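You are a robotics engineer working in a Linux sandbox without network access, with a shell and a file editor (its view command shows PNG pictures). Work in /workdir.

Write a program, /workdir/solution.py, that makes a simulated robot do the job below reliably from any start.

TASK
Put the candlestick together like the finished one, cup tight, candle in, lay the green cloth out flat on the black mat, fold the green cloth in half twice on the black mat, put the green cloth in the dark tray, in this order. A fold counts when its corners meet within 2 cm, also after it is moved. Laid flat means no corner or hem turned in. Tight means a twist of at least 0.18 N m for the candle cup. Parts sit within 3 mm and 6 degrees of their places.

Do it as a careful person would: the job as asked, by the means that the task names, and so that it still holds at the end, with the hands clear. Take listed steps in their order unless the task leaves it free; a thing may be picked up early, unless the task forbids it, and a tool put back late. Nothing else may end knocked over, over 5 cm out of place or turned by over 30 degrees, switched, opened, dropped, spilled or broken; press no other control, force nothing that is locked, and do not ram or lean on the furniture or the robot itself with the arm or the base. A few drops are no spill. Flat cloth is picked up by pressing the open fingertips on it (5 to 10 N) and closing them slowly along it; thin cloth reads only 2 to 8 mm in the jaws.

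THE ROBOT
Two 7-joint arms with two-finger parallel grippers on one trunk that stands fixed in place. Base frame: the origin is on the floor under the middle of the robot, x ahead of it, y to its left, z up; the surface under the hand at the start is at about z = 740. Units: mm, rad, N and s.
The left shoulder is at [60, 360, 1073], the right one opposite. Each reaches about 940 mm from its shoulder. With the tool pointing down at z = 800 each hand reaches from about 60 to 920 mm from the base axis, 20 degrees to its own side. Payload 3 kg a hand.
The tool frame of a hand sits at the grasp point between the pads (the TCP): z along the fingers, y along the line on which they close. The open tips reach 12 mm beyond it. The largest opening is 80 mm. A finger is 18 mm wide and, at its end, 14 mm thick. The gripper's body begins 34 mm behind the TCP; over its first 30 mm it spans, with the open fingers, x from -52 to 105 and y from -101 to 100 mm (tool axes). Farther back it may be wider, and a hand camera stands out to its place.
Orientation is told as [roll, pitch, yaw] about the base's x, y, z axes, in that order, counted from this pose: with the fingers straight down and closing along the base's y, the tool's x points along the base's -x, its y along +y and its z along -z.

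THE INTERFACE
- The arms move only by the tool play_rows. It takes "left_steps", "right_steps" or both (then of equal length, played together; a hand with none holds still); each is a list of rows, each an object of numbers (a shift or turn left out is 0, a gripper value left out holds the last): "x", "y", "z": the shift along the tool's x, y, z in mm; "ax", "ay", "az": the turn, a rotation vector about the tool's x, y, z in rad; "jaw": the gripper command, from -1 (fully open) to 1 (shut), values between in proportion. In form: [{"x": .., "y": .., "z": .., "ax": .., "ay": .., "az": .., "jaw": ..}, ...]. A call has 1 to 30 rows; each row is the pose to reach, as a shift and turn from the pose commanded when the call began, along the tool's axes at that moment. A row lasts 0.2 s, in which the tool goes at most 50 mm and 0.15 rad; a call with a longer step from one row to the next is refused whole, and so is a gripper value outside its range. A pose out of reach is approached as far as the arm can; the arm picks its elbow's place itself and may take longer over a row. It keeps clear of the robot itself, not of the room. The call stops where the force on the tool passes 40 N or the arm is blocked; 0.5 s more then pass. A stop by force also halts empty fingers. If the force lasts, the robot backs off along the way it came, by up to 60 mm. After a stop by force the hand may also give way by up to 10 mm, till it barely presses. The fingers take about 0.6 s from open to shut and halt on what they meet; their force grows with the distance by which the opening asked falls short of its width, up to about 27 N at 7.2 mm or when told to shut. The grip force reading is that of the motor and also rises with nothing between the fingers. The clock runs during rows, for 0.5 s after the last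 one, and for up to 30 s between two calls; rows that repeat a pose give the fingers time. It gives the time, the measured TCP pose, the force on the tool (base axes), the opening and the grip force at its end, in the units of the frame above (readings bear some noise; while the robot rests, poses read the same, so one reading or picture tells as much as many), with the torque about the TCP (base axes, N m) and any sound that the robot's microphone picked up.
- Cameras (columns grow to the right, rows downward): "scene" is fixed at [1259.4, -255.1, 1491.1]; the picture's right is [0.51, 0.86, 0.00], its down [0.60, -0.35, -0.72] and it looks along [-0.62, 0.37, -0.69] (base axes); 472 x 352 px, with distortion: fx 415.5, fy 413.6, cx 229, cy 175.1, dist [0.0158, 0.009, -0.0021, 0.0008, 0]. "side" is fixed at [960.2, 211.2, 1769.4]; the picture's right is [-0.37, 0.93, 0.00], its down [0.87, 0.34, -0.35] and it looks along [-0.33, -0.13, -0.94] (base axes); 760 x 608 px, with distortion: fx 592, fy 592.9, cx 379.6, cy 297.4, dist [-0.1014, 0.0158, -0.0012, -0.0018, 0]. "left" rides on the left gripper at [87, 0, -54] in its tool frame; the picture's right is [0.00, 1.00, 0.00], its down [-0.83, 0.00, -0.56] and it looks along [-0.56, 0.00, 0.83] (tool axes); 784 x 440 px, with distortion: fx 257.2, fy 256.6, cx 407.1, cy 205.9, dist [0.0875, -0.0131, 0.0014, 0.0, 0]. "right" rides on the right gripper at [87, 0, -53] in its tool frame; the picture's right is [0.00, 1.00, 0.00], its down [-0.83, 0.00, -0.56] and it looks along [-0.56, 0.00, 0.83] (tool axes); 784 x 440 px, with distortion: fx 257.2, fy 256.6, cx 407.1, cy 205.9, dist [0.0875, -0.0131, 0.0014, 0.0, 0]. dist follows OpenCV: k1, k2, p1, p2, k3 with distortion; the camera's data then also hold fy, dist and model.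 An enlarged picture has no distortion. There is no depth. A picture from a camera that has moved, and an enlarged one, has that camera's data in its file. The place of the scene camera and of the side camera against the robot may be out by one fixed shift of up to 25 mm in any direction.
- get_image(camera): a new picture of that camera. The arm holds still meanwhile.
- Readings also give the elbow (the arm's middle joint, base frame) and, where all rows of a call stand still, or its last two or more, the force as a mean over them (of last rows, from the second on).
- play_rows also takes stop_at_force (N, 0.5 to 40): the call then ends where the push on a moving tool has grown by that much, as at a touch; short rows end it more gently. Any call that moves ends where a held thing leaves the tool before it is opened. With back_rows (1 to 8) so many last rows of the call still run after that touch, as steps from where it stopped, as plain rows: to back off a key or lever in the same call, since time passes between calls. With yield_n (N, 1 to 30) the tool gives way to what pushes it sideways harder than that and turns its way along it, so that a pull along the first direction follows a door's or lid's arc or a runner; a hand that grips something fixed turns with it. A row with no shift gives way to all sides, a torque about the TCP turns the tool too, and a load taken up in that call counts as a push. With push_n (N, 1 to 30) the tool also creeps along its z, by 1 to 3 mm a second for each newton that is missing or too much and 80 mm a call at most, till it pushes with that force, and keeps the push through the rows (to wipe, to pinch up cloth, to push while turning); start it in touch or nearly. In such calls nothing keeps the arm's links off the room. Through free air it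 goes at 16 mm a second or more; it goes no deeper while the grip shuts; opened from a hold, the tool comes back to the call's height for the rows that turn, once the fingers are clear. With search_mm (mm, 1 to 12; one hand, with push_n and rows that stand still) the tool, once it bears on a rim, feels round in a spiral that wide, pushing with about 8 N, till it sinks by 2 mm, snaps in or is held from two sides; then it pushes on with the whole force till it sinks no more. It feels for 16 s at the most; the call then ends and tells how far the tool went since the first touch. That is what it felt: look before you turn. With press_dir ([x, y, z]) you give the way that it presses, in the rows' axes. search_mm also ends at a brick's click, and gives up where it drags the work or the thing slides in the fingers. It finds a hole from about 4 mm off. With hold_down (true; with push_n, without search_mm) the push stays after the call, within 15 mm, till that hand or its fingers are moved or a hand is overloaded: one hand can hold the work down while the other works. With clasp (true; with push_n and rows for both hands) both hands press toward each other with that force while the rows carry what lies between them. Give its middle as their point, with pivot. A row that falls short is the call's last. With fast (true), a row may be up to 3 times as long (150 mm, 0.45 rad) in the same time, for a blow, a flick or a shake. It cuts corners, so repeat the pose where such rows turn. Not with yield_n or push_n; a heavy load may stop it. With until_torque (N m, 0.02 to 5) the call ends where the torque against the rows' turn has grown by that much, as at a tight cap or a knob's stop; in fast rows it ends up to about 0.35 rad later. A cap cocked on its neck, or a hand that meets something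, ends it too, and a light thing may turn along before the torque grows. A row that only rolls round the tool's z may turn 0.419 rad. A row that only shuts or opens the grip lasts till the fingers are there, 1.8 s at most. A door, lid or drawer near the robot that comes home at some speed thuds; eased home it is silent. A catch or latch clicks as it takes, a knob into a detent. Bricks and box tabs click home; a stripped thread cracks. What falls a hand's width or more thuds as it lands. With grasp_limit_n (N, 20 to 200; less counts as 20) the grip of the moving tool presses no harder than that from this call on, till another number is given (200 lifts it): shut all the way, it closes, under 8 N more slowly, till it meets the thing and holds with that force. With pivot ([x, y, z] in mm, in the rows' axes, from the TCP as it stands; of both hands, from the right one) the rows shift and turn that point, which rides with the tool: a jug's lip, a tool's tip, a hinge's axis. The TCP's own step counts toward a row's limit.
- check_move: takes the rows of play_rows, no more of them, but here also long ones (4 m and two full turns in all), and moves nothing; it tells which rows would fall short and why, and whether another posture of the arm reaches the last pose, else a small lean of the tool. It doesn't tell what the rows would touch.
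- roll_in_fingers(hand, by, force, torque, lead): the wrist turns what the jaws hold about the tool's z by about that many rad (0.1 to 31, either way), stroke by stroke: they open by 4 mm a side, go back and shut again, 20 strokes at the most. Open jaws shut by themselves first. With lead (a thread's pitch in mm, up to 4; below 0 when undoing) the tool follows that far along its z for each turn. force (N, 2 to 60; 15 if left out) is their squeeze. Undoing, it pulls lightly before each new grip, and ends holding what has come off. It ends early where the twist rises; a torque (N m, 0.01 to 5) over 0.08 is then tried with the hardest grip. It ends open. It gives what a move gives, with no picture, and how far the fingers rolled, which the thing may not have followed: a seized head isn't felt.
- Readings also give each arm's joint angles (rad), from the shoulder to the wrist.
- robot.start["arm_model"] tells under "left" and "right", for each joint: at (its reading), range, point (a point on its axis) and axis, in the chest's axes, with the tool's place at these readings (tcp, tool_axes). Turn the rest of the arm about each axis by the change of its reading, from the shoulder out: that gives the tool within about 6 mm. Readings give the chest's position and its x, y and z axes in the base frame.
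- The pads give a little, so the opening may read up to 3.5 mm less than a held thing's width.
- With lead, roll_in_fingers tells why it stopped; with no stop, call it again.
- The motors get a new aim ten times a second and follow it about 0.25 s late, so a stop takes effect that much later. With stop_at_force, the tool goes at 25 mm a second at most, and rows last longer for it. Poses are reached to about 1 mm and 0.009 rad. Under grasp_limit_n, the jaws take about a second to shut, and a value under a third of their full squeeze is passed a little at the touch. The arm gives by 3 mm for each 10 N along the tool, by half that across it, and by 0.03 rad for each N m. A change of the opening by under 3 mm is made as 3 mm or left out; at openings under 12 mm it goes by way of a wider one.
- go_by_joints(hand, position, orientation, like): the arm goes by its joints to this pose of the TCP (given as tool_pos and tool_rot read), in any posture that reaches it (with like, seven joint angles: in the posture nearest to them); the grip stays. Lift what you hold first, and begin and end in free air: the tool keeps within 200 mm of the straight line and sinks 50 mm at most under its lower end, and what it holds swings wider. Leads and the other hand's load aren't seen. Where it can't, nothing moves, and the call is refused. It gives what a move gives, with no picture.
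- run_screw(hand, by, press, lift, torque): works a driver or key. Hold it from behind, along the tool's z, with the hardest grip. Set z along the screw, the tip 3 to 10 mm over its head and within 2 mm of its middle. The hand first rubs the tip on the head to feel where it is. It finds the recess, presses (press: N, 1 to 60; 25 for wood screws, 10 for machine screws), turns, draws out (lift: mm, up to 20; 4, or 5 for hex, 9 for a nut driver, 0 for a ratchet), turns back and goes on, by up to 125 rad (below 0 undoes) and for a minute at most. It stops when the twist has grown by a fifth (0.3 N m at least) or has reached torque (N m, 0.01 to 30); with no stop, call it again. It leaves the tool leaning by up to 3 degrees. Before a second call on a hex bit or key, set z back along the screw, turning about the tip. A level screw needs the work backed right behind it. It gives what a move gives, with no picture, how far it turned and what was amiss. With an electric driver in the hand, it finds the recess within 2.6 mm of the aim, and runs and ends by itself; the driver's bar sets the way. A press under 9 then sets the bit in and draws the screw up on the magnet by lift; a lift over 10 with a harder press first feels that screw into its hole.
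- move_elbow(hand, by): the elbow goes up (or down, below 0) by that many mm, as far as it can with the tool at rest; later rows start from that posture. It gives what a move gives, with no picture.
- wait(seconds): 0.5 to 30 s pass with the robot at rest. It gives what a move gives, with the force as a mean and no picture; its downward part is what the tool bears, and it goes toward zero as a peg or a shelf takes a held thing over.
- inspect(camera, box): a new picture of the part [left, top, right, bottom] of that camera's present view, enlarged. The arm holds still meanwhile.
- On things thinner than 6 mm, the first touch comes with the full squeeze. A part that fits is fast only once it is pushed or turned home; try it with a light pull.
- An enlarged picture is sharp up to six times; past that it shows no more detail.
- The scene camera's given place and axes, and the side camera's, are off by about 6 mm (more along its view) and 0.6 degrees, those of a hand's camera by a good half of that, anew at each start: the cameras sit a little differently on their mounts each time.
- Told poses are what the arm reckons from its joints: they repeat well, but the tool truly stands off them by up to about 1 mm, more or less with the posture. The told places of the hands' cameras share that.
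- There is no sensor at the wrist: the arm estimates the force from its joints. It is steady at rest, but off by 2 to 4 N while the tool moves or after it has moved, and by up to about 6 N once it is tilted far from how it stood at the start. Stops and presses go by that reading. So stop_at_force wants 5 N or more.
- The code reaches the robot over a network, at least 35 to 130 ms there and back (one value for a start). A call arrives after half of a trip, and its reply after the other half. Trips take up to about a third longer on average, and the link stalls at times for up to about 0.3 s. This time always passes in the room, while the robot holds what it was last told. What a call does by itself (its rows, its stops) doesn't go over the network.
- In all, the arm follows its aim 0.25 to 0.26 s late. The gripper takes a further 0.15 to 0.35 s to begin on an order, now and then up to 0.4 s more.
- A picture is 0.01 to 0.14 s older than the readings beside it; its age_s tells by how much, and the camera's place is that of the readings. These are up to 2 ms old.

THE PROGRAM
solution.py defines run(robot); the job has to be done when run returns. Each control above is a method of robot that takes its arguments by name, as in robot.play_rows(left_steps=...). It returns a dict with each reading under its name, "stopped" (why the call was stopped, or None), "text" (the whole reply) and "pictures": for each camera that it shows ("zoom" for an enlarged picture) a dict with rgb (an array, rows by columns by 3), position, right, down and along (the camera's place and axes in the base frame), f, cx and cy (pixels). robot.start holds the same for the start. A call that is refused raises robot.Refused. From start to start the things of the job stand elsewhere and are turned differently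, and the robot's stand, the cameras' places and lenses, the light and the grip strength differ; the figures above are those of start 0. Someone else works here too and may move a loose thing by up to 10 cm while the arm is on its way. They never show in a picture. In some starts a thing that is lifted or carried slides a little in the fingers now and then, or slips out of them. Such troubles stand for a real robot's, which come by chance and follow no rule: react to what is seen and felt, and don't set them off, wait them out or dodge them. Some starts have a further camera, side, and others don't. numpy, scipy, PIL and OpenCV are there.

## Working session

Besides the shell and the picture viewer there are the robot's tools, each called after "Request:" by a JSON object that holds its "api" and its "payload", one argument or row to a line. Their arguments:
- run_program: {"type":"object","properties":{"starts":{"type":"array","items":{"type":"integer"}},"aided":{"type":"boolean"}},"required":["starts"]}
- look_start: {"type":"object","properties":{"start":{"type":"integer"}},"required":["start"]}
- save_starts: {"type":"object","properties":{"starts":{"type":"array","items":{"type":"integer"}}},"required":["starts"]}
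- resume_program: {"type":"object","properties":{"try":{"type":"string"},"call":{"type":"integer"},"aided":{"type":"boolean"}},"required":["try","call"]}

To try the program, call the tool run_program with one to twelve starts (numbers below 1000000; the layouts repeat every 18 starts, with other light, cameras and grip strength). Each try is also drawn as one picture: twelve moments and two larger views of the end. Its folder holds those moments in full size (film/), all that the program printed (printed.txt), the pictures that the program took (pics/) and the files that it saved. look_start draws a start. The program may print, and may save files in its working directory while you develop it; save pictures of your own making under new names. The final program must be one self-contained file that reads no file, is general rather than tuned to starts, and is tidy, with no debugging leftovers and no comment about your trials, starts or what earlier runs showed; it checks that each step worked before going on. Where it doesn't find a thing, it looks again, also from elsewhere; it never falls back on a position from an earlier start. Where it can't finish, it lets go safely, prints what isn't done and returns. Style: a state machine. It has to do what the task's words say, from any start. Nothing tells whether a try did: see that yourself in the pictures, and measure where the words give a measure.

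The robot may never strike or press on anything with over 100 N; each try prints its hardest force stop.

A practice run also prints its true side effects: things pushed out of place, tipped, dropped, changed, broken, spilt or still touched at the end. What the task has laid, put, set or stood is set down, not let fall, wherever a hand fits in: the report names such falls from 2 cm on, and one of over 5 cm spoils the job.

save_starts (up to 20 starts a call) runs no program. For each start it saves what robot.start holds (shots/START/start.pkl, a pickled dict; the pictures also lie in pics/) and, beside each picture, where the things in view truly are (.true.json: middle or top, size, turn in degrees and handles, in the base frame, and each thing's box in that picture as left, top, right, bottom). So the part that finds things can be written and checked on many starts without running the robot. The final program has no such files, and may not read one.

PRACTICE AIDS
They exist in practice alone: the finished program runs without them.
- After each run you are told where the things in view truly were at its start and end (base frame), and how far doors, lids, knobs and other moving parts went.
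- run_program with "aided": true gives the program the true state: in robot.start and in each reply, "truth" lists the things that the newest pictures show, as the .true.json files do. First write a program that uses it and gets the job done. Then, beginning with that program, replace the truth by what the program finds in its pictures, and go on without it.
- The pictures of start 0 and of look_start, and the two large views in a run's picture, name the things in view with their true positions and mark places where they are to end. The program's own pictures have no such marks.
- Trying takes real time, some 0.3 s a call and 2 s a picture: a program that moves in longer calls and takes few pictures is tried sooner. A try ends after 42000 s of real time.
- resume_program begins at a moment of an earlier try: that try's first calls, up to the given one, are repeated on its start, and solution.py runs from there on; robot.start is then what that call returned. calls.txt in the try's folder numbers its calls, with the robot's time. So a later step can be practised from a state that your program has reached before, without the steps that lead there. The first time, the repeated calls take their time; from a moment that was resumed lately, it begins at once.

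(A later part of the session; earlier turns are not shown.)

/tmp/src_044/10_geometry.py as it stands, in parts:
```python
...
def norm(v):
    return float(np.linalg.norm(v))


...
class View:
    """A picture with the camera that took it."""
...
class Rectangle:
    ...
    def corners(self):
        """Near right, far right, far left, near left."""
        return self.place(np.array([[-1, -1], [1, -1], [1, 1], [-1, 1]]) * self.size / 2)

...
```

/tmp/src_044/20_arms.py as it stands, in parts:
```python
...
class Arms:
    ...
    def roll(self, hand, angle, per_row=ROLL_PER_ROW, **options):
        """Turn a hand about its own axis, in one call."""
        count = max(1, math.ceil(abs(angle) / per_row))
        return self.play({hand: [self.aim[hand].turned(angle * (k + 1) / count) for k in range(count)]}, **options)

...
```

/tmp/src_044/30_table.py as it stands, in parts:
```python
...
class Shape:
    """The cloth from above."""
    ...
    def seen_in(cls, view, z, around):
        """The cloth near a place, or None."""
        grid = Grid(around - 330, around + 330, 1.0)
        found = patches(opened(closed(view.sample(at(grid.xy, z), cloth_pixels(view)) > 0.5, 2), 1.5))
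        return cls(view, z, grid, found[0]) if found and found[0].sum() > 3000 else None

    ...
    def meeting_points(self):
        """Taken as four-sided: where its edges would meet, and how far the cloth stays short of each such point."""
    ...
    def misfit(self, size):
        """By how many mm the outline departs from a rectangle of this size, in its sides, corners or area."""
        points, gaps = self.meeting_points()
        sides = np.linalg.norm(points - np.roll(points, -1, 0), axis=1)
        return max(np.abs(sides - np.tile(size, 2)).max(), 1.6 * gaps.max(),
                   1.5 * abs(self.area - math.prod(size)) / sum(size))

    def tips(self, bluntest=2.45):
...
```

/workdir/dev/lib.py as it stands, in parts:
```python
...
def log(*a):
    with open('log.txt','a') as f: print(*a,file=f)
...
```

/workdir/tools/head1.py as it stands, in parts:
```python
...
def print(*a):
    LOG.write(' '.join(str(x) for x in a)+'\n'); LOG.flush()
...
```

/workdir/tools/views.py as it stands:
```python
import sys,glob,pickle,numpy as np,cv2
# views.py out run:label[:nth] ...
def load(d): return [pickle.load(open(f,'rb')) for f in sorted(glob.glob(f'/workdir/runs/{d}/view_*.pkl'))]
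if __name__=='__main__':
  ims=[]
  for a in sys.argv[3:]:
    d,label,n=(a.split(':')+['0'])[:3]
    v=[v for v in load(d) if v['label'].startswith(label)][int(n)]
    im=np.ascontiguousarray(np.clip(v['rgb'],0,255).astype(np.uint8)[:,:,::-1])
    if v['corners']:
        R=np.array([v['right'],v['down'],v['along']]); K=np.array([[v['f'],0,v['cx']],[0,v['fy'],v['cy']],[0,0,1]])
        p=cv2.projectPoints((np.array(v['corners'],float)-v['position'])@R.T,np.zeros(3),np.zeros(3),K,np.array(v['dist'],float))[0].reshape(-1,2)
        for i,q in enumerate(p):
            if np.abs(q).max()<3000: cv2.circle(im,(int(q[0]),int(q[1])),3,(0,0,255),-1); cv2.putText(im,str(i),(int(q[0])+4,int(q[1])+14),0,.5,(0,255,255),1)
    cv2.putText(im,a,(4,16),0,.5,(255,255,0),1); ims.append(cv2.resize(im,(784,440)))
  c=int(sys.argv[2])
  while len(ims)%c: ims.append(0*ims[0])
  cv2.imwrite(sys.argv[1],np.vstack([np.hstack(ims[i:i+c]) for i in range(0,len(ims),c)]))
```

```bash
cd /workdir; python tools/f1.py 022 029 | cut -c1-120
```

```text
24 # 1 r L290 off  2.1 in 13 w 2.5 draw near  17 far  19 z0  4 16 final [ 6.  2. -3.] 7
24 # 1 l L293 off  1.0 in 16 w 2.5 draw near  19 far  22 z0  1  9 final [ 7.  3. -1.] 8
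25 # 1 r L280 off  5.6 in 13 w 2.4 draw near  15 far  21 z0  1 21 final [ 3.  3. -1.] 4
25 # 1 l L293 off  0.2 in 18 w 2.4 draw near  18 far  21 z0  1  6 final [4. 3. 1.] 5
26 # 1 r L290 off  0.2 in 15 w 2.6 draw near  20 far  34 z0  1  4 final [ 12. -11.   1.] 16
26 # 1 l L294 off  1.7 in 15 w 2.3 draw near  21 far  21 z0  1 11 final [  5. -10.   0.] 11
26 #10 r L287 off  2.7 in 15 w 2.3 draw near  18 far  18 z0  1 13 final [ 2.  1. -1.] 2
26 #10 l L290 off -0.2 in 18 w 2.6 draw near  33 far  33 z0  1  3 final [-5.  6. -2.] 8
27 # 1 r L288 off  1.1 in 12 w 2.2 draw near  19 far  18 z0  8 13 final [ 6.  2. -5.] 8
27 # 1 l L290 off  0.2 in 14 w 2.2 draw near  19 far  15 z0  1  3 final [5. 6. 0.] 8
27 #14 r L281 off  1.0 in 15 w 2.4 draw near  28 far  21 z0  1  1 final [-11.  17.   7.] 21
27 #14 l L291 off  0.8 in 13 w 2.2 draw near  17 far  34 z0  1  7 final [16. 25. -2.] 30
28 # 1 r L283 off  1.0 in 14 w 2.4 draw near  31 far   9 z0  8 15 final [-25.  16. -13.] 32
28 # 1 l L289 off  0.1 in 18 w 2.7 draw near  14 far  24 z0  1 13 final [ 7. 19. -1.] 20
28 # 5 r L284 off -4.5 in  7 w 2.1 draw near  19 far  18 z0 27  7 final [  1. -26. -15.] 30
28 # 5 l L282 off  2.0 in 13 w 2.4 draw near  27 far  12 z0  7  8 final [ -9. -24.   4.] 26
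29 # 1 r L293 off -0.7 in 14 w 2.6 draw near  18 far  20 z0  7  3 final [ 5. -2. -3.] 6
29 # 1 l L294 off -0.7 in 13 w 2.6 draw near  17 far  20 z0  1  4 final [6. 7. 0.] 9
29 #14 r L288 off  2.4 in 14 w 2.6 draw near  16 far  23 z0  1 15 final [ 7. -8.  0.] 11
29 #14 l L292 off  0.6 in 13 w 2.4 draw near  21 far  16 z0  5 10 final [ 7. -1. -4.] 8
30 # 1 r L292 off -3.6 in 11 w 2.4 draw near  16 far  21 z0 14  1 final [  5.  -7. -15.] 17
30 # 1 l L291 off -1.1 in 15 w 2.4 draw near  20 far  19 z0 10  9 final [  1.   3. -11.] 11
30 #14 r L288 off -2.0 in 15 w 2.4 draw near  29 far   7 z0  1  1 final [-22.  12.   6.] 26
30 #14 l L293 off  0.2 in 13 w 2.4 draw near  16 far  22 z0  1  7 final [ 9. 22.  0.] 24
31 # 1 r L293 off  2.1 in 13 w 2.2 draw near  19 far  20 z0  1 11 final [ 5.  0. -1.] 5
31 # 1 l L295 off -1.0 in 14 w 2.6 draw near  18 far  19 z0  1  6 final [5. 6. 0.] 8
31 #14 r L268 off -8.0 in 13 w 2.6 draw near   3 far  12 z0  1  2 final [ 1. -9. -1.] 9
31 #14 l L289 off  4.1 in 10 w 2.6 draw near  21 far  20 z0  1 22 final [ 2. -6.  0.] 6
32 # 1 r L293 off  3.6 in  9 w 2.4 draw near  21 far  18 z0  1 11 final [  6. -13.  -1.] 14
32 # 1 l L265 off  9.4 in 17 w 2.4 draw near  29 far  12 z0  1  1 final [-21. -11.   9.] 25
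32 #10 r L289 off  3.6 in 11 w 2.4 draw near  20 far  18 z0  1 14 final [6. 3. 0.] 7
32 #10 l L279 off  0.9 in  3 w 2.4 draw near  20 far  21 z0 18 13 final [  5.  16. -21.] 27
33 # 1 r L287 off  0.5 in 12 w 2.6 draw near  43 far  20 z0  1 18 final [-10.   9.  -4.] 14
33 # 1 l L291 off -0.8 in 13 w 2.3 draw near  24 far  20 z0  1  2 final [ 0. 13. -2.] 13
33 #10 r L295 off  1.1 in 13 w 2.3 draw near  20 far  20 z0  1  9 final [3. 0. 0.] 3
33 #10 l L291 off -1.6 in 16 w 2.3 draw near  16 far  21 z0  1  1 final [5. 6. 1.] 8
34 # 1 r L283 off  1.3 in  7 w 2.8 draw near  19 far  18 z0  7 13 final [ 0.  3. -3.] 4
34 # 1 l L293 off  0.1 in 18 w 2.4 draw near  20 far  21 z0  6  7 final [ 8.  8. -6.] 13
34 #10 r L293 off  0.9 in 14 w 2.4 draw near  19 far  33 z0  2  4 final [ 12. -12.  -2.] 17
34 #10 l L289 off -2.3 in 14 w 2.4 draw near  16 far  28 z0  9  2 final [  4. -11.  -4.] 12
35 # 1 r L294 off -0.6 in 12 w 2.5 draw near  20 far  32 z0  1  1 final [ 12. -10.   0.] 16
35 # 1 l L295 off  0.4 in 15 w 2.5 draw near  20 far  19 z0  1  4 final [ 3. -7. -1.] 8
35 #10 r L289 off  0.1 in 15 w 2.4 draw near  16 far  16 z0  1  1 final [ 5.  6. -2.] 8
35 #10 l L290 off  3.0 in 10 w 2.4 draw near  22 far  15 z0  1  7 final [ 7. 12. -6.] 15
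35 #23 r L294 off  1.3 in 14 w 2.5 draw near  19 far  34 z0  1  2 final [ 15. -20.  -4.] 25
35 #23 l L296 off  2.3 in 16 w 2.5 draw near  33 far  19 z0  1 10 final [ -3. -13.   0.] 13
36 # 1 r L294 off  1.8 in 25 w 2.4 draw near  19 far  46 z0  5  6 final [18. -2. -4.] 19
36 # 1 l L289 off -1.8 in 29 w 2.2 draw near  16 far  20 z0  5  1 final [ 1. -2. -6.] 6
36 # 9 r L292 off  3.3 in  6 w 2.8 draw near  22 far  16 z0  2  3 final [ 0.  2. -5.] 5
36 # 9 l L288 off  2.4 in  7 w 2.4 draw near  18 far  20 z0 10 14 final [  4.   5. -14.] 15
37 # 1 r L290 off  2.3 in 24 w 2.5 draw near  19 far  21 z0  3 12 final [ 3. -5. -1.] 6
37 # 1 l L285 off -2.3 in 28 w 2.7 draw near  38 far  18 z0 12  4 final [-16.   0. -10.] 19
37 # 9 r L285 off  4.1 in 19 w 2.1 draw near  18 far  16 z0  9 22 final [  3.  -8. -12.] 15
37 # 9 l L291 off  1.0 in 21 w 2.3 draw near  18 far  24 z0  1 13 final [ 4. -6.  0.] 7
38 # 1 r L291 off -6.7 in 18 w 2.4 draw near  17 far  22 z0 22  1 final [ -2. -18. -21.] 28
38 # 1 l L293 off  0.6 in 24 w 2.6 draw near  18 far  22 z0  1 11 final [ 1.  1. -1.] 2
38 # 9 r L272 off  4.2 in 18 w 2.4 draw near  27 far  27 z0  1 25 final [-14.  12.  -1.] 18
38 # 9 l L293 off -2.1 in 28 w 2.0 draw near  17 far  24 z0  1  1 final [ 6. 10. -1.] 12
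39 # 1 r L289 off -2.0 in 23 w 2.0 draw near  18 far  19 z0  1  1 final [-1.  5.  2.] 5
39 # 1 l L282 off -1.4 in 30 w 2.0 draw near  16 far  17 z0  5  7 final [  8.  10. -10.] 16
40 # 1 r L283 off  0.7 in 23 w 2.1 draw near  16 far  26 z0  2 17 final [ 1. -3. -1.] 3
40 # 1 l L287 off  1.7 in 32 w 1.9 draw near  17 far  20 z0 14 15 final [  0. -10. -21.] 23
41 # 1 r L285 off -1.5 in 24 w 2.5 draw near  18 far  20 z0  1  1 final [-2. -3. -2.] 4
41 # 1 l L292 off  1.3 in 29 w 2.5 draw near  20 far  19 z0  1 10 final [ 3. -3. -1.] 4
41 # 9 r L287 off  2.6 in 18 w 2.3 draw near  19 far  18 z0  1 19 final [ 3. -7. -1.] 8
41 # 9 l L294 off  0.8 in 24 w 2.3 draw near  21 far  19 z0  9 12 final [  2.   3. -15.] 15
42 # 1 r L263 off -9.6 in 26 w 2.3 draw near  12 far  27 z0  2  1 final [ 37. -30.   0.] 48
42 # 1 l L292 off -2.7 in 28 w 2.5 draw near  29 far  20 z0  1  1 final [-14. -25.   0.] 29
42 # 5 r L284 off -0.1 in 24 w 2.3 draw near  30 far  11 z0  6 16 final [-28.  10.  -6.] 30
42 # 5 l L277 off -3.4 in 23 w 2.5 draw near  29 far  24 z0 15 15 final [-11.  19. -18.] 28
43 # 1 r L270 off  3.0 in  4 w 3.0 draw near  25 far  14 z0  7 22 final [-27.  19.  -7.] 34
43 # 1 l L295 off -2.8 in  7 w 2.8 draw near  14 far  22 z0  3  1 final [ 5. 23. -3.] 24
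44 # 1 r L291 off  0.2 in  1 w 2.3 draw near  22 far  16 z0 11  6 final [ -1.  -8. -13.] 15
44 # 1 l L272 off -4.1 in  8 w 2.9 draw near  32 far  14 z0  1  5 final [ 5. -3.  1.] 6
44 # 9 r L292 off  1.3 in 23 w 2.5 draw near  21 far  18 z0 11  1 final [ -1.   1. -11.] 11
44 # 9 l L291 off -0.3 in 21 w 2.7 draw near  18 far  19 z0 12  1 final [ 1.  7. -7.] 10
45 # 1 r L293 off  1.6 in  3 w 2.5 draw near  17 far  18 z0  4  9 final [ 6.  2. -4.] 7
45 # 1 l L289 off -0.2 in 12 w 2.5 draw near  17 far  19 z0  1  1 final [ 1.  3. -1.] 3
46 # 1 r L288 off -0.6 in 20 w 3.1 draw near  18 far  18 z0  1  1 final [ 1. -4. -2.] 5
46 # 1 l L291 off -0.4 in 26 w 2.4 draw near  17 far  21 z0  1  7 final [ 5. -3.  0.] 6
46 # 9 r L286 off  0.0 in 22 w 2.4 draw near  14 far  21 z0  1  1 final [ 5.  0. -3.] 6
46 # 9 l L294 off -0.2 in 24 w 2.0 draw near  18 far  19 z0  1  1 final [ 5.  0. -3.] 6
47 # 1 r L292 off  0.7 in 28 w 2.2 draw near  20 far  17 z0  1  3 final [ 5. -5.  2.] 7
47 # 1 l L294 off  1.7 in 22 w 2.2 draw near  22 far  18 z0  1  2 final [ 2. -6.  0.] 6
```

```bash
cd /workdir; cat > tools/flat.py <<'EOF'
import sys,glob,json,numpy as np,cv2
np.set_printoptions(suppress=True,precision=0,linewidth=220)
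ims=[]
for run in sys.argv[1:]:
  for d in sorted(glob.glob(f'/workdir/runs/{run}_start*'),key=lambda d:int(d.split('start')[-1])):
    for l in open(d+'/log.txt'):
        if l.startswith('MEAS'):
            m=json.loads(l[5:])
            if m['folds']==0 and m['corners'] and m['area']>.93*292**2 and m['label']!='smooth':
                c=np.array(m['corners']); P=np.array(m['pts']); o=[int(np.argmin(np.linalg.norm(c[:,:2]-p,axis=1))) for p in P]
                print(d[-2:],f"#{m['shot']:2d}",f"{m['label']:6s}",'z',c[o,2]-742,'in',np.linalg.norm(c[o,:2]-P,axis=1),'m',round(m['misfit']),np.array(m['sides']),np.array(m['gaps']),round(m['area']/292**2,3),m['open'])
                im=cv2.imread(f"{d}/top_{m['shot']:02d}.png")[30:410,30:410]; im=cv2.resize(im,(240,240),interpolation=cv2.INTER_AREA); cv2.putText(im,f"{d[-2:]}#{m['shot']} m{m['misfit']:.0f}",(40,120),0,.6,(0,0,255),2); ims.append(im)
while len(ims)%8: ims.append(0*ims[0])
cv2.imwrite('/workdir/view/a.png',np.vstack([np.hstack(ims[i:i+8]) for i in range(0,len(ims),8)]))
EOF
python tools/flat.py 045
```

```text
48 # 9 toward z [ 1. 11. 13.  1.] in [16.  5.  2. 11.] m 24 [293. 282. 277. 268.] [-7.  1. -3. -2.] 0.979 0.94
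48 #11 away   z [ 1. 18. 13.  1.] in [ 3. 12.  2.  2.] m 14 [278. 291. 288. 290.] [  5. -13.  -2.  -1.] 1.007 0.96
48 #13 toward z [ 1. 15. 11.  7.] in [8. 8. 2. 2.] m 26 [266. 292. 285. 293.] [-5. -9. -1. -1.] 0.988 0.95
48 #15 away   z [ 1. 17. 17.  6.] in [1. 3. 4. 1.] m 14 [278. 290. 286. 295.] [ 1. -6. -0.  1.] 1.005 0.99
49 #19 toward z [10.  1.  5.  7.] in [13. 16.  5. 15.] m 21 [291. 294. 274. 278.] [-12.  13.  -2.  -6.] 0.997 0.95
50 # 5 toward z [1. 4. 1. 5.] in [13.  1.  3.  1.] m 13 [286. 293. 292. 293.] [8. 1. 5. 0.] 0.988 0.97
50 # 6 away   z [ 4. 31. 11.  7.] in [ 1. 33.  4.  2.] m 27 [285. 292. 286. 297.] [-0. 17. -4.  2.] 1.009 0.97
50 #14 toward z [ 8. 15. 21.  1.] in [ 5.  1.  3. 16.] m 17 [285. 281. 275. 293.] [ 3. -5. -3. -6.] 0.993 0.96
50 #16 away   z [3. 5. 9. 1.] in [4. 5. 5. 2.] m 5 [290. 292. 290. 297.] [ 2.  2. -2.  2.] 1.022 0.99
50 #17 toward z [1. 3. 8. 1.] in [9. 3. 5. 1.] m 18 [274. 293. 290. 293.] [-4.  2. -2.  3.] 1.0 0.97
50 #19 away   z [ 7. 15. 27.  1.] in [ 3.  3. 19.  3.] m 13 [287. 289. 298. 296.] [ 0. -4.  8.  4.] 1.018 0.98
51 # 5 away   z [14. 17. 10.  1.] in [12.  2.  2.  2.] m 12 [280. 287. 288. 298.] [ 4. -6.  1. -1.] 0.995 0.95
51 #16 toward z [8. 9. 3. 1.] in [ 3.  4. 46.  9.] m 24 [288. 269. 279. 268.] [-1. -4. 15. -4.] 0.957 0.92
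51 #18 away   z [ 1. 17. 23. 20.] in [ 2.  2. 13. 46.] m 34 [287. 278. 287. 290.] [ 1. -4.  3. 21.] 0.974 0.94
52 # 7 toward z [1. 1. 1. 3.] in [19.  4. 41.  1.] m 28 [292. 282. 290. 264.] [-7.  5. 16.  2.] 0.968 0.94
52 # 9 away   z [11.  5. 16. 20.] in [ 5.  6.  2. 50.] m 35 [294. 298. 289. 298.] [ 0.  6. -2. 22.] 1.013 0.98
52 #10 away   z [ 8. 12.  1.  1.] in [4. 3. 9. 2.] m 17 [289. 290. 285. 299.] [ 3. -2. 10.  2.] 1.012 0.98
53 # 5 toward z [1. 8. 4. 2.] in [ 3.  1.  2. 13.] m 18 [282. 291. 274. 288.] [ 1.  1.  4. -9.] 0.989 0.95
53 #14 away   z [ 1.  1. 11.  1.] in [2. 8. 6. 2.] m 20 [286. 272. 284. 296.] [ 2. -2. -6.  2.] 0.994 0.96
54 # 5 toward z [ 2.  3. 12.  1.] in [15.  1.  9. 20.] m 30 [292. 273. 262. 270.] [-8.  1. -4. -8.] 0.955 0.93
54 # 7 away   z [ 3. 28. 13.  1.] in [ 1. 21.  8.  5.] m 10 [290. 286. 283. 289.] [-0.  6. -7.  1.] 1.002 0.96
54 #17 away   z [ 4. 14.  3. 13.] in [ 4. 50. 10. 20.] m 51 [241. 263. 284. 293.] [ 1. -5. -8. 10.] 0.944 0.91
54 #18 toward z [ 8.  1.  4. 15.] in [ 9.  4. 15. 25.] m 16 [288. 278. 286. 285.] [ 2. -1. -6. 10.] 0.971 0.93
55 # 5 toward z [ 1. 22.  6.  1.] in [2. 9. 1. 1.] m 13 [287. 288. 279. 294.] [ 2.  0. -0. -2.] 0.976 0.96
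55 #13 away   z [ 1. 11. 12.  2.] in [ 1. 10.  5.  2.] m 10 [282. 285. 285. 291.] [ 3. -4. -6.  3.] 0.978 0.95
56 # 4 away   z [ 8. 15.  1.  1.] in [1. 3. 1. 1.] m 6 [292. 286. 292. 297.] [-1. -4.  1.  0.] 1.011 0.99
56 #12 toward z [4. 8. 1. 1.] in [ 2. 12. 15.  4.] m 12 [288. 280. 295. 294.] [  0. -10.   6.   4.] 1.006 0.97
56 #13 away   z [ 5. 15.  1. 11.] in [5. 2. 7. 3.] m 9 [288. 286. 283. 298.] [ 1. -1. -2.  0.] 0.996 0.96
57 # 5 toward z [1. 1. 1. 3.] in [12.  1.  3. 12.] m 22 [283. 294. 270. 284.] [ 4.  3.  0. -4.] 0.971 0.95
57 # 9 away   z [ 1. 16. 16.  4.] in [0. 3. 2. 2.] m 19 [273. 292. 280. 297.] [ 3. -5. -1. -0.] 0.995 0.95
57 #11 toward z [ 1. 15. 11.  2.] in [4. 4. 1. 6.] m 18 [274. 291. 275. 292.] [-3. -6. -2. -4.] 0.972 0.95
57 #14 toward z [ 2. 19. 10.  1.] in [ 7.  1.  5. 10.] m 24 [268. 290. 273. 296.] [-6. -5. -5. -0.] 0.966 0.94
57 #16 away   z [ 1. 16.  9.  2.] in [5. 2. 6. 3.] m 20 [272. 291. 284. 297.] [-2. -2.  1. -0.] 0.982 0.95
57 #17 toward z [ 1. 15.  9.  8.] in [3. 2. 7. 1.] m 10 [283. 296. 282. 291.] [-0. -4. -0. -0.] 0.988 0.95
58 # 7 toward z [ 1.  1.  1. 18.] in [ 4.  1. 21.  6.] m 17 [291. 275. 290. 290.] [ 2.  1.  4. -1.] 0.979 0.94
58 # 9 away   z [ 1. 15.  1. 15.] in [1. 2. 3. 5.] m 5 [287. 293. 294. 294.] [ 0. -3.  3. -1.] 1.015 0.98
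59 # 4 toward z [ 1. -1.  2.  1.] in [11.  4.  2.  1.] m 12 [288. 294. 289. 280.] [-4.  6. -0.  2.] 0.997 0.97
59 # 5 away   z [15. 11. 13.  1.] in [7. 2. 1. 2.] m 7 [285. 295. 290. 297.] [-1. -2. -3.  1.] 1.014 0.96
59 #12 away   z [1. 1. 4. 6.] in [3. 7. 3. 1.] m 17 [289. 275. 288. 293.] [ 2.  8. -1. -1.] 0.985 0.96
59 #14 toward z [1. 1. 7. 1.] in [5. 2. 3. 3.] m 14 [282. 286. 278. 294.] [-2.  3. -2. -5.] 0.975 0.94
59 #16 away   z [11. 14. 14.  4.] in [4. 5. 3. 5.] m 17 [275. 290. 291. 294.] [-1. -5. -4.  4.] 0.995 0.95
59 #17 toward z [25. 14. 14.  1.] in [17.  4.  3.  6.] m 24 [279. 295. 268. 290.] [ 4. -4. -5. -5.] 0.983 0.94
```

View /workdir/view/a.png

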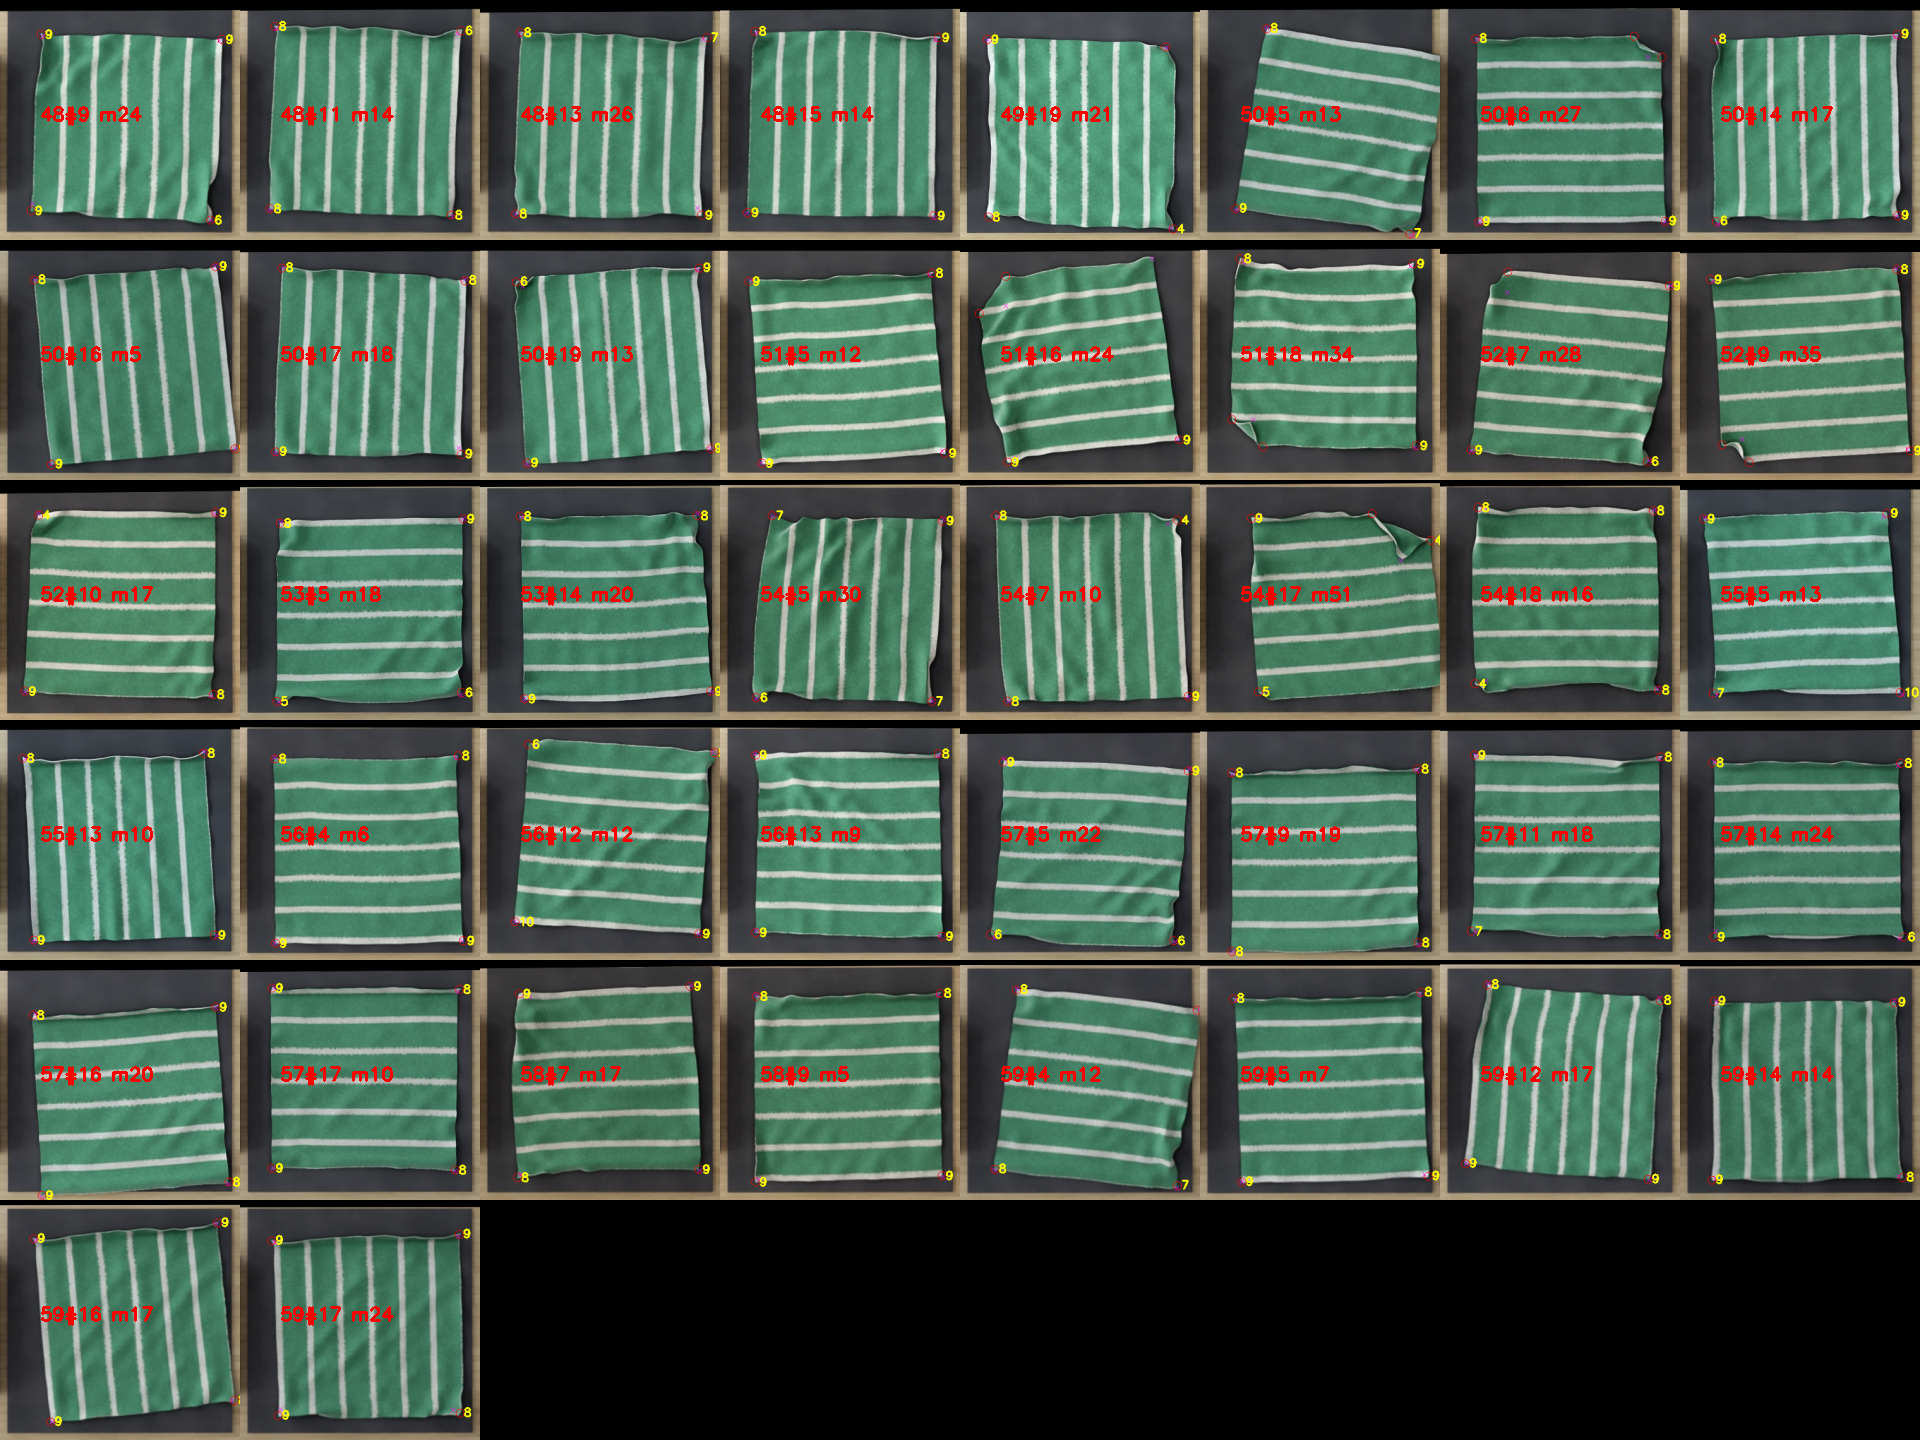

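```bash
cd /workdir; cat tools/build.py; cat > tools/shapes.py <<'EOF'
import sys,glob,json,pickle,numpy as np,cv2,types,importlib.util,subprocess
sys.path.insert(0,'/workdir/tools')
from views import load
src=''.join(open(f).read() for f in sorted(glob.glob('/workdir/src/*.py')))
S=types.ModuleType('S'); sys.modules['S']=S; exec(compile(src,'S','exec'),S.__dict__)
def view(v):
    w=S.View(dict(v,dist=list(v['dist'])),'x'); w.hidden=v['hidden']; return w
def shape(v,around=None):
    return S.Shape.seen_in(view(v),746.,np.mean(v['corners'],0)[:2] if around is None else around)
EOF
sed -n '/^class View/,/^class Grid/p' src/10_geometry.py; cat > /tmp/t1.py <<'EOF'
exec(open('/workdir/tools/shapes.py').read())
np.set_printoptions(suppress=True,precision=0,linewidth=220)
for d in sorted(glob.glob('/workdir/runs/045_start*')):
    for v in load(d.split('/')[-1]):
        if v['label'].startswith('top 0') and v['corners']:
            s=shape(v); c=np.array(v['corners']); C=np.array(s.corners()); o=[int(np.argmin(np.linalg.norm(c[:,:2]-p,axis=1))) for p in C]; c=c[o]
            T=s.tips(); lk=[max([t.likeness for t in T if np.linalg.norm(t.point-p)<15]+[0]) for p in C]
            sd=lambda P:np.linalg.norm(P-np.roll(P,-1,0),axis=1)
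            print(d[-2:],v['shot']+1,'true',sd(c[:,:2]),'z',c[:,2]-742,'seen',sd(C),'lk',np.array(lk)*10,'gaps',s.meeting_points()[1],f'{s.area/292**2:.3f} m{s.misfit((292,292)):.0f}')
EOF
python /tmp/t1.py
```

```text
import sys,glob
parts=sorted(glob.glob('/workdir/src/*.py'))+[f'/workdir/dev/{a}.py' for a in sys.argv[1:]]
s=''.join(open(p).read().rstrip('\n')+'\n\n\n' for p in parts).rstrip('\n')+'\n'
compile(s,'solution.py','exec')
open('/workdir/solution.py','w').write(s); print(len(s.split('\n')),'lines')

import symtable,builtins
_src=open('/workdir/solution.py').read(); _t=symtable.symtable(_src,'s','exec')
_top={s.get_name() for s in _t.get_symbols() if s.is_assigned() or s.is_imported() or s.is_namespace()}|set(dir(builtins))
def _walk(t):
    for s in t.get_symbols():
        if s.is_referenced() and s.is_global() and s.get_name() not in _top: print('UNDEFINED',s.get_name(),'in',t.get_name())
    for c in t.get_children(): _walk(c)
_walk(_t)
if 'run' not in _top: print('NO run')
class View:
    """A picture with the camera that took it."""

    def __init__(self, picture, camera):
        self.camera = camera
        self.rgb = np.ascontiguousarray(picture["rgb"], np.uint8)
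        self.told_position = np.array(picture["position"], float)
        told = np.array([picture["right"], picture["down"], picture["along"]], float).T
        self.told_axes = Rotation.from_matrix(told).as_matrix()
        self.focal = np.array([picture["f"], picture.get("fy", picture["f"])], float)
        self.middle = np.array([picture["cx"], picture["cy"]], float)
        self.dist = np.array(picture.get("dist", np.zeros(5)), float)
        self.size = np.array(self.rgb.shape[1::-1])
        self.hidden = np.zeros(self.rgb.shape[:2], np.uint8)
        self.correct(np.zeros(6))

    def hsv(self):
        """Hue (degrees, red in the middle of -60 to 300), saturation and value of each pixel."""
        smooth = cv2.GaussianBlur(self.rgb.astype(np.float32) / 255, (0, 0), 0.8)
        hue, saturation, value = cv2.split(cv2.cvtColor(smooth, cv2.COLOR_RGB2HSV))
        return (hue + 60) % 360 - 60, saturation, value

    def tint(self):
        """Green over red, blue over green and the green itself, each as a share of the table top's."""
        red, green, blue = cv2.split(cv2.GaussianBlur(self.rgb.astype(np.float32), (0, 0), 0.7) + 2.0)
        maps = green / red, blue / green, green
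        wood = (np.abs(maps[0] - 0.86) < 0.1) & (np.abs(maps[1] - 0.76) < 0.14) & (red > 60)
        usual = [np.median(values[wood]) for values in maps] if wood.mean() > 0.05 else (0.86, 0.76, 120.0)
        return tuple(values / level for values, level in zip(maps, usual))

    def paint(self, mask, points, value=1):
        """Draw a convex solid into a mask of this picture."""
        pixels = self.project(points)
        pixels = pixels[pixels[:, 0] > -1e4]
        if len(pixels) > 2:
            cv2.fillConvexPoly(mask, cv2.convexHull(np.round(pixels * 16).astype(np.int32)), value, shift=4)
        return mask

    def correct(self, error):
        """Allow for the camera's seat on its mount: a shift and a turn, in the camera's axes."""
        self.position = self.told_position + self.told_axes @ error[:3]
        self.axes = self.told_axes @ Rotation.from_rotvec(error[3:]).as_matrix()
        return self

    def project(self, points):
        """Pixels of points; those behind or far beside the camera land outside the picture."""
        local = (np.asarray(points, float) - self.position) @ self.axes
        depth = np.maximum(local[..., 2], 1e-3)
        x, y = local[..., 0] / depth, local[..., 1] / depth
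        r2 = x * x + y * y
        k1, k2, p1, p2, k3 = self.dist
        gain = 1 + r2 * (k1 + r2 * (k2 + r2 * k3))
        bent = np.stack([x * gain + 2 * p1 * x * y + p2 * (r2 + 2 * x * x),
                         y * gain + p1 * (r2 + 2 * y * y) + 2 * p2 * x * y], -1)
        return np.where((r2 < 4.0)[..., None], bent * self.focal + self.middle, -1e4)

    def sees(self, points, border=2.0):
        """Which points lie in the picture and not behind a hand."""
        pixels = self.project(points)
        inside = np.all((pixels >= border) & (pixels <= self.size - 1 - border), -1)
        index = np.clip(pixels, 0, self.size - 1).astype(int)
        return inside & (self.hidden[index[..., 1], index[..., 0]] == 0)

    def on_plane(self, pixels, z):
        """Where the rays through these pixels meet the level plane at z."""
        flat = (np.asarray(pixels, float).reshape(-1, 1, 2) - self.middle) / self.focal
        flat = cv2.undistortPoints(flat, np.eye(3), self.dist).reshape(-1, 2)
        rays = at(flat, 1.0) @ self.axes.T
        return self.position + rays * ((z - self.position[2]) / np.minimum(rays[:, 2], -1e-3))[:, None]

    def sample(self, points, image=None):
        """The picture's values (or those of a map made from it) at a 2-D array of points."""
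        pixels = self.project(points).astype(np.float32)
        image = self.rgb if image is None else np.asarray(image, np.float32)
        return cv2.remap(image, pixels[..., 0], pixels[..., 1], cv2.INTER_LINEAR)


class Grid:
48 9 true [285. 280. 265. 284.] z [ 1. 11. 13.  1.] seen [287. 285. 279. 283.] lk [6. 9. 8. 9.] gaps [-7.  1. -3. -2.] 0.979 m24
48 10 true [296. 285. 265. 292.] z [1. 9. 9. 1.] seen [295. 289. 282. 288.] lk [9. 9. 9. 9.] gaps [-0.  0. -2. -1.] 1.000 m14
48 11 true [289. 287. 287. 289.] z [ 1. 18. 13.  1.] seen [293. 293. 290. 287.] lk [8. 5. 8. 8.] gaps [  5. -14.  -2.  -1.] 1.007 m14
48 12 true [289. 285. 291. 290.] z [ 1. 18. 11.  1.] seen [292. 292. 292. 287.] lk [9. 6. 8. 8.] gaps [  4. -14.  -2.  -2.] 1.000 m14
48 13 true [267. 291. 286. 288.] z [ 1. 15. 11.  7.] seen [282. 295. 287. 292.] lk [9. 7. 8. 7.] gaps [-5. -9. -1. -0.] 0.988 m26
48 14 true [266. 290. 290. 291.] z [ 1. 13. 10.  5.] seen [282. 294. 290. 293.] lk [9. 8. 8. 8.] gaps [-4. -7. -1.  0.] 0.995 m24
48 15 true [281. 284. 285. 296.] z [ 1. 17. 17.  6.] seen [284. 286. 287. 293.] lk [9. 9. 7. 8.] gaps [-0. -5.  0.  2.] 1.005 m15
48 16 true [281. 289. 292. 295.] z [ 1. 17.  8.  4.] seen [285. 288. 292. 292.] lk [9. 8. 9. 9.] gaps [ 1. -7. -1.  2.] 1.010 m14
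49 19 true [286. 283. 282. 279.] z [10.  1.  5.  7.] seen [287. 282. 282. 293.] lk [5. 2. 9. 8.] gaps [-11.  13.  -2.  -7.] 0.997 m21
49 20 true [292. 288. 288. 287.] z [ 2.  1.  4. 12.] seen [289. 288. 290. 292.] lk [9. 6. 9. 9.] gaps [ 0.  9. -1.  2.] 1.015 m14
50 5 true [289. 291. 292. 280.] z [1. 4. 1. 5.] seen [284. 290. 287. 282.] lk [6. 9. 8. 9.] gaps [9. 0. 6. 1.] 0.989 m14
50 6 true [262. 272. 290. 294.] z [ 4. 31. 11.  7.] seen [268. 286. 292. 294.] lk [9. 1. 8. 9.] gaps [-0. 17. -5.  3.] 1.010 m28
50 7 true [285. 286. 292. 294.] z [ 3. 24. 10.  7.] seen [290. 296. 292. 294.] lk [9. 8. 8. 9.] gaps [ 1. -2. -5.  2.] 1.020 m6
50 14 true [284. 280. 288. 283.] z [ 8. 15. 21.  1.] seen [287. 286. 287. 288.] lk [8. 9. 8. 6.] gaps [ 3. -4. -3. -5.] 0.993 m15
50 15 true [290. 289. 290. 280.] z [ 6. 12. 11.  1.] seen [292. 293. 287. 286.] lk [9. 9. 8. 7.] gaps [ 0. -3. -2. -2.] 0.999 m14
50 16 true [291. 286. 293. 293.] z [3. 5. 9. 1.] seen [289. 288. 293. 292.] lk [9. 9. 8. 9.] gaps [ 2.  2. -2.  2.] 1.021 m5
50 17 true [267. 289. 293. 290.] z [1. 3. 8. 1.] seen [278. 288. 291. 292.] lk [9. 9. 9. 9.] gaps [-3.  1. -1.  2.] 1.001 m18
50 18 true [268. 288. 294. 290.] z [1. 2. 8. 1.] seen [280. 287. 294. 290.] lk [9. 9. 8. 9.] gaps [-3.  1. -3.  2.] 1.001 m17
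50 19 true [284. 278. 281. 291.] z [ 7. 15. 27.  1.] seen [288. 288. 289. 292.] lk [9. 9. 7. 9.] gaps [ 0. -3.  8.  4.] 1.018 m13
50 20 true [286. 286. 290. 292.] z [ 7. 14. 17.  1.] seen [289. 290. 294. 293.] lk [9. 9. 8. 9.] gaps [ 0. -3.  1.  4.] 1.020 m7
51 5 true [280. 284. 289. 287.] z [14. 17. 10.  1.] seen [285. 289. 290. 290.] lk [9. 8. 9. 9.] gaps [ 4. -5.  1. -1.] 0.995 m11
51 6 true [282. 283. 292. 289.] z [12. 17.  2.  1.] seen [287. 285. 289. 291.] lk [9. 8. 9. 9.] gaps [ 3. -5.  6. -0.] 0.997 m11
51 16 true [289. 244. 241. 259.] z [8. 9. 3. 1.] seen [292. 257. 268. 275.] lk [9. 0. 0. 8.] gaps [-1. -4. 15. -4.] 0.957 m24
51 17 true [290. 245. 243. 260.] z [ 7. 10.  3.  1.] seen [291. 262. 265. 275.] lk [9. 7. 0. 9.] gaps [-0. -5. 18.  1.] 0.960 m28
51 18 true [287. 263. 249. 260.] z [ 1. 17. 23. 20.] seen [290. 276. 269. 273.] lk [9. 9. 8. 0.] gaps [ 1. -4.  4. 21.] 0.974 m33
52 7 true [279. 259. 257. 282.] z [1. 1. 1. 3.] seen [279. 280. 264. 281.] lk [5. 9. 0. 9.] gaps [-8.  5. 16.  2.] 0.967 m27
52 8 true [288. 263. 252. 293.] z [12.  1.  1.  3.] seen [288. 274. 270. 296.] lk [6. 9. 0. 8.] gaps [-9.  5. 23.  1.] 0.996 m37
52 9 true [287. 291. 254. 262.] z [11.  5. 16. 20.] seen [288. 295. 264. 296.] lk [10.  7.  8.  1.] gaps [ 0.  7. -2. 21.] 1.014 m34
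52 10 true [288. 279. 283. 295.] z [ 8. 12.  1.  1.] seen [290. 281. 279. 297.] lk [8. 9. 4. 9.] gaps [ 2. -2. 10.  2.] 1.012 m16
52 11 true [290. 281. 294. 296.] z [ 6. 12.  1.  1.] seen [292. 284. 290. 296.] lk [9. 9. 8. 9.] gaps [ 2. -2.  7.  2.] 1.020 m10
53 5 true [279. 289. 285. 288.] z [1. 8. 4. 2.] seen [277. 290. 281. 290.] lk [7. 9. 8. 4.] gaps [ 1.  1.  3. -8.] 0.989 m18
53 6 true [287. 289. 292. 296.] z [1. 7. 3. 1.] seen [285. 289. 289. 295.] lk [9. 9. 8. 8.] gaps [ 4.  1.  4. -0.] 1.009 m6
53 14 true [283. 279. 289. 296.] z [ 1.  1. 11.  1.] seen [279. 282. 287. 292.] lk [9. 8. 8. 9.] gaps [ 3. -2. -5.  2.] 0.994 m21
53 15 true [289. 284. 291. 297.] z [ 1.  1. 11.  1.] seen [285. 286. 291. 292.] lk [9. 9. 8. 9.] gaps [ 1.  1. -6.  1.] 1.002 m11
54 5 true [289. 270. 290. 279.] z [ 2.  3. 12.  1.] seen [287. 270. 286. 280.] lk [7. 9. 8. 6.] gaps [-8.  2. -4. -9.] 0.955 m30
54 6 true [294. 273. 296. 290.] z [1. 3. 9. 1.] seen [291. 276. 291. 289.] lk [ 9. 10.  8.  9.] gaps [ 1.  1. -2.  1.] 0.991 m15
54 7 true [276. 269. 292. 285.] z [ 3. 28. 13.  1.] seen [282. 286. 295. 284.] lk [9. 4. 8. 8.] gaps [-0.  7. -6.  2.] 1.002 m11
54 8 true [289. 281. 292. 289.] z [ 4. 20. 13.  1.] seen [293. 291. 294. 288.] lk [10.  9.  8.  9.] gaps [ 1.  1. -6.  3.] 1.011 m6
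54 17 true [207. 234. 277. 280.] z [ 4. 14.  3. 13.] seen [248. 252. 281. 285.] lk [9. 0. 8. 5.] gaps [ 0. -5. -7. 10.] 0.944 m54
54 18 true [283. 265. 271. 272.] z [ 8.  1.  4. 15.] seen [283. 278. 281. 288.] lk [9. 8. 8. 5.] gaps [ 3. -1. -6. 10.] 0.971 m16
54 19 true [289. 285. 276. 279.] z [ 6.  1.  1. 15.] seen [289. 283. 281. 292.] lk [9. 9. 9. 5.] gaps [-1.  2.  4. 10.] 1.010 m16
55 5 true [282. 283. 281. 293.] z [ 1. 22.  6.  1.] seen [284. 290. 278. 293.] lk [10.  8.  9.  7.] gaps [ 3.  1.  0. -3.] 0.976 m14
55 6 true [285. 288. 282. 284.] z [ 1. 15.  5.  1.] seen [284. 291. 280. 293.] lk [9. 9. 9. 8.] gaps [ 3. -1.  0.  2.] 0.978 m10
55 13 true [292. 283. 289. 290.] z [ 1. 11. 12.  2.] seen [289. 287. 290. 285.] lk [9. 8. 8. 9.] gaps [ 3. -5. -7.  4.] 0.977 m11
55 14 true [294. 282. 291. 290.] z [ 1. 11. 10.  2.] seen [289. 286. 289. 286.] lk [9. 9. 9. 9.] gaps [ 2. -4. -3.  3.] 0.980 m9
56 4 true [289. 287. 294. 296.] z [ 8. 15.  1.  1.] seen [293. 293. 290. 296.] lk [10.  8.  8.  9.] gaps [-1. -4.  1.  1.] 1.011 m6
56 12 true [288. 283. 279. 292.] z [4. 8. 1. 1.] seen [288. 291. 284. 292.] lk [ 9.  5.  6. 10.] gaps [ -0. -10.   6.   5.] 1.005 m12
56 13 true [286. 290. 280. 291.] z [ 5. 15.  1. 11.] seen [288. 289. 283. 292.] lk [9. 9. 9. 9.] gaps [ 2. -1. -2.  0.] 0.995 m10
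56 14 true [288. 288. 283. 292.] z [ 4. 14.  1. 11.] seen [290. 289. 282. 293.] lk [9. 9. 9. 9.] gaps [ 2. -3. -0.  2.] 0.995 m7
57 5 true [275. 294. 284. 286.] z [1. 1. 1. 3.] seen [272. 290. 279. 284.] lk [6. 9. 9. 6.] gaps [ 4.  3. -0. -5.] 0.971 m23
57 6 true [288. 294. 290. 290.] z [1. 1. 1. 4.] seen [284. 292. 285. 289.] lk [9. 9. 9. 6.] gaps [ 4.  2. -1. -8.] 0.988 m20
57 9 true [276. 292. 281. 295.] z [ 1. 16. 16.  4.] seen [279. 292. 283. 292.] lk [8. 8. 8. 8.] gaps [ 2. -5. -1. -1.] 0.996 m19
57 10 true [281. 292. 291. 295.] z [ 1. 16. 11.  2.] seen [282. 295. 290. 292.] lk [9. 8. 9. 9.] gaps [ 3. -6. -1.  1.] 1.004 m15
57 11 true [281. 291. 281. 289.] z [ 1. 15. 11.  2.] seen [281. 295. 279. 297.] lk [8. 8. 9. 7.] gaps [-3. -6. -2. -4.] 0.972 m18
57 12 true [282. 294. 287. 293.] z [ 1. 14. 11.  2.] seen [282. 295. 284. 295.] lk [9. 8. 9. 5.] gaps [-1. -3. -0. -8.] 0.983 m19
57 14 true [274. 291. 268. 291.] z [ 2. 19. 10.  1.] seen [275. 297. 278. 299.] lk [6. 8. 8. 9.] gaps [-5. -5. -4. -0.] 0.966 m23
57 15 true [264. 291. 282. 282.] z [ 1. 19.  5.  1.] seen [275. 296. 278. 301.] lk [8. 8. 8. 9.] gaps [-1. -5. -3. -1.] 0.970 m19
57 16 true [280. 285. 289. 297.] z [ 1. 16.  9.  2.] seen [280. 289. 285. 296.] lk [8. 8. 8. 9.] gaps [-1. -3.  2.  0.] 0.982 m20
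57 17 true [284. 290. 286. 289.] z [ 1. 15.  9.  8.] seen [285. 295. 282. 292.] lk [8. 8. 9. 9.] gaps [ 0. -2.  0.  1.] 0.988 m9
57 18 true [285. 289. 292. 294.] z [ 1. 15.  6.  4.] seen [287. 292. 290. 294.] lk [9. 8. 9. 9.] gaps [-0. -3. -0.  1.] 0.997 m8
58 7 true [293. 257. 281. 283.] z [ 1.  1.  1. 18.] seen [289. 274. 286. 288.] lk [9. 9. 9. 8.] gaps [ 2.  1.  3. -2.] 0.979 m17
58 8 true [294. 260. 289. 286.] z [ 1.  1.  1. 13.] seen [289. 276. 290. 291.] lk [9. 9. 9. 9.] gaps [ 3.  1.  1. -1.] 0.987 m16
58 9 true [288. 288. 292. 291.] z [ 1. 15.  1. 15.] seen [289. 292. 291. 295.] lk [10.  8.  8.  9.] gaps [ 1. -3.  2. -1.] 1.014 m5
59 4 true [285. 291. 289. 290.] z [ 1. -1.  2.  1.] seen [283. 286. 286. 288.] lk [8. 8. 9. 8.] gaps [-3.  6.  0.  2.] 0.998 m12
59 5 true [285. 292. 288. 289.] z [15. 11. 13.  1.] seen [290. 297. 290. 296.] lk [9. 8. 8. 9.] gaps [-1. -2. -3.  1.] 1.015 m7
59 12 true [288. 272. 287. 291.] z [1. 1. 4. 6.] seen [283. 275. 284. 290.] lk [9. 8. 9. 9.] gaps [ 1.  7. -1. -1.] 0.985 m18
59 13 true [291. 274. 290. 292.] z [1. 1. 3. 5.] seen [288. 277. 287. 290.] lk [9. 9. 9. 9.] gaps [ 2.  5.  0. -1.] 0.992 m15
59 14 true [278. 282. 281. 290.] z [1. 1. 7. 1.] seen [276. 286. 283. 297.] lk [8. 9. 9. 9.] gaps [-1.  3. -1. -5.] 0.974 m15
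59 15 true [265. 283. 295. 294.] z [1. 1. 6. 1.] seen [276. 285. 294. 290.] lk [9. 9. 9. 9.] gaps [1. 4. 1. 1.] 0.989 m14
59 16 true [280. 287. 289. 287.] z [11. 14. 14.  4.] seen [282. 291. 291. 292.] lk [9. 9. 9. 9.] gaps [-0. -3. -4.  5.] 0.996 m15
59 17 true [275. 291. 265. 273.] z [25. 14. 14.  1.] seen [284. 295. 279. 285.] lk [8. 9. 9. 9.] gaps [ 3. -4. -5. -4.] 0.984 m23
59 18 true [281. 289. 264. 280.] z [19. 14. 13.  1.] seen [288. 295. 281. 289.] lk [9. 9. 9. 9.] gaps [ 0. -4. -4. -5.] 0.989 m21
```

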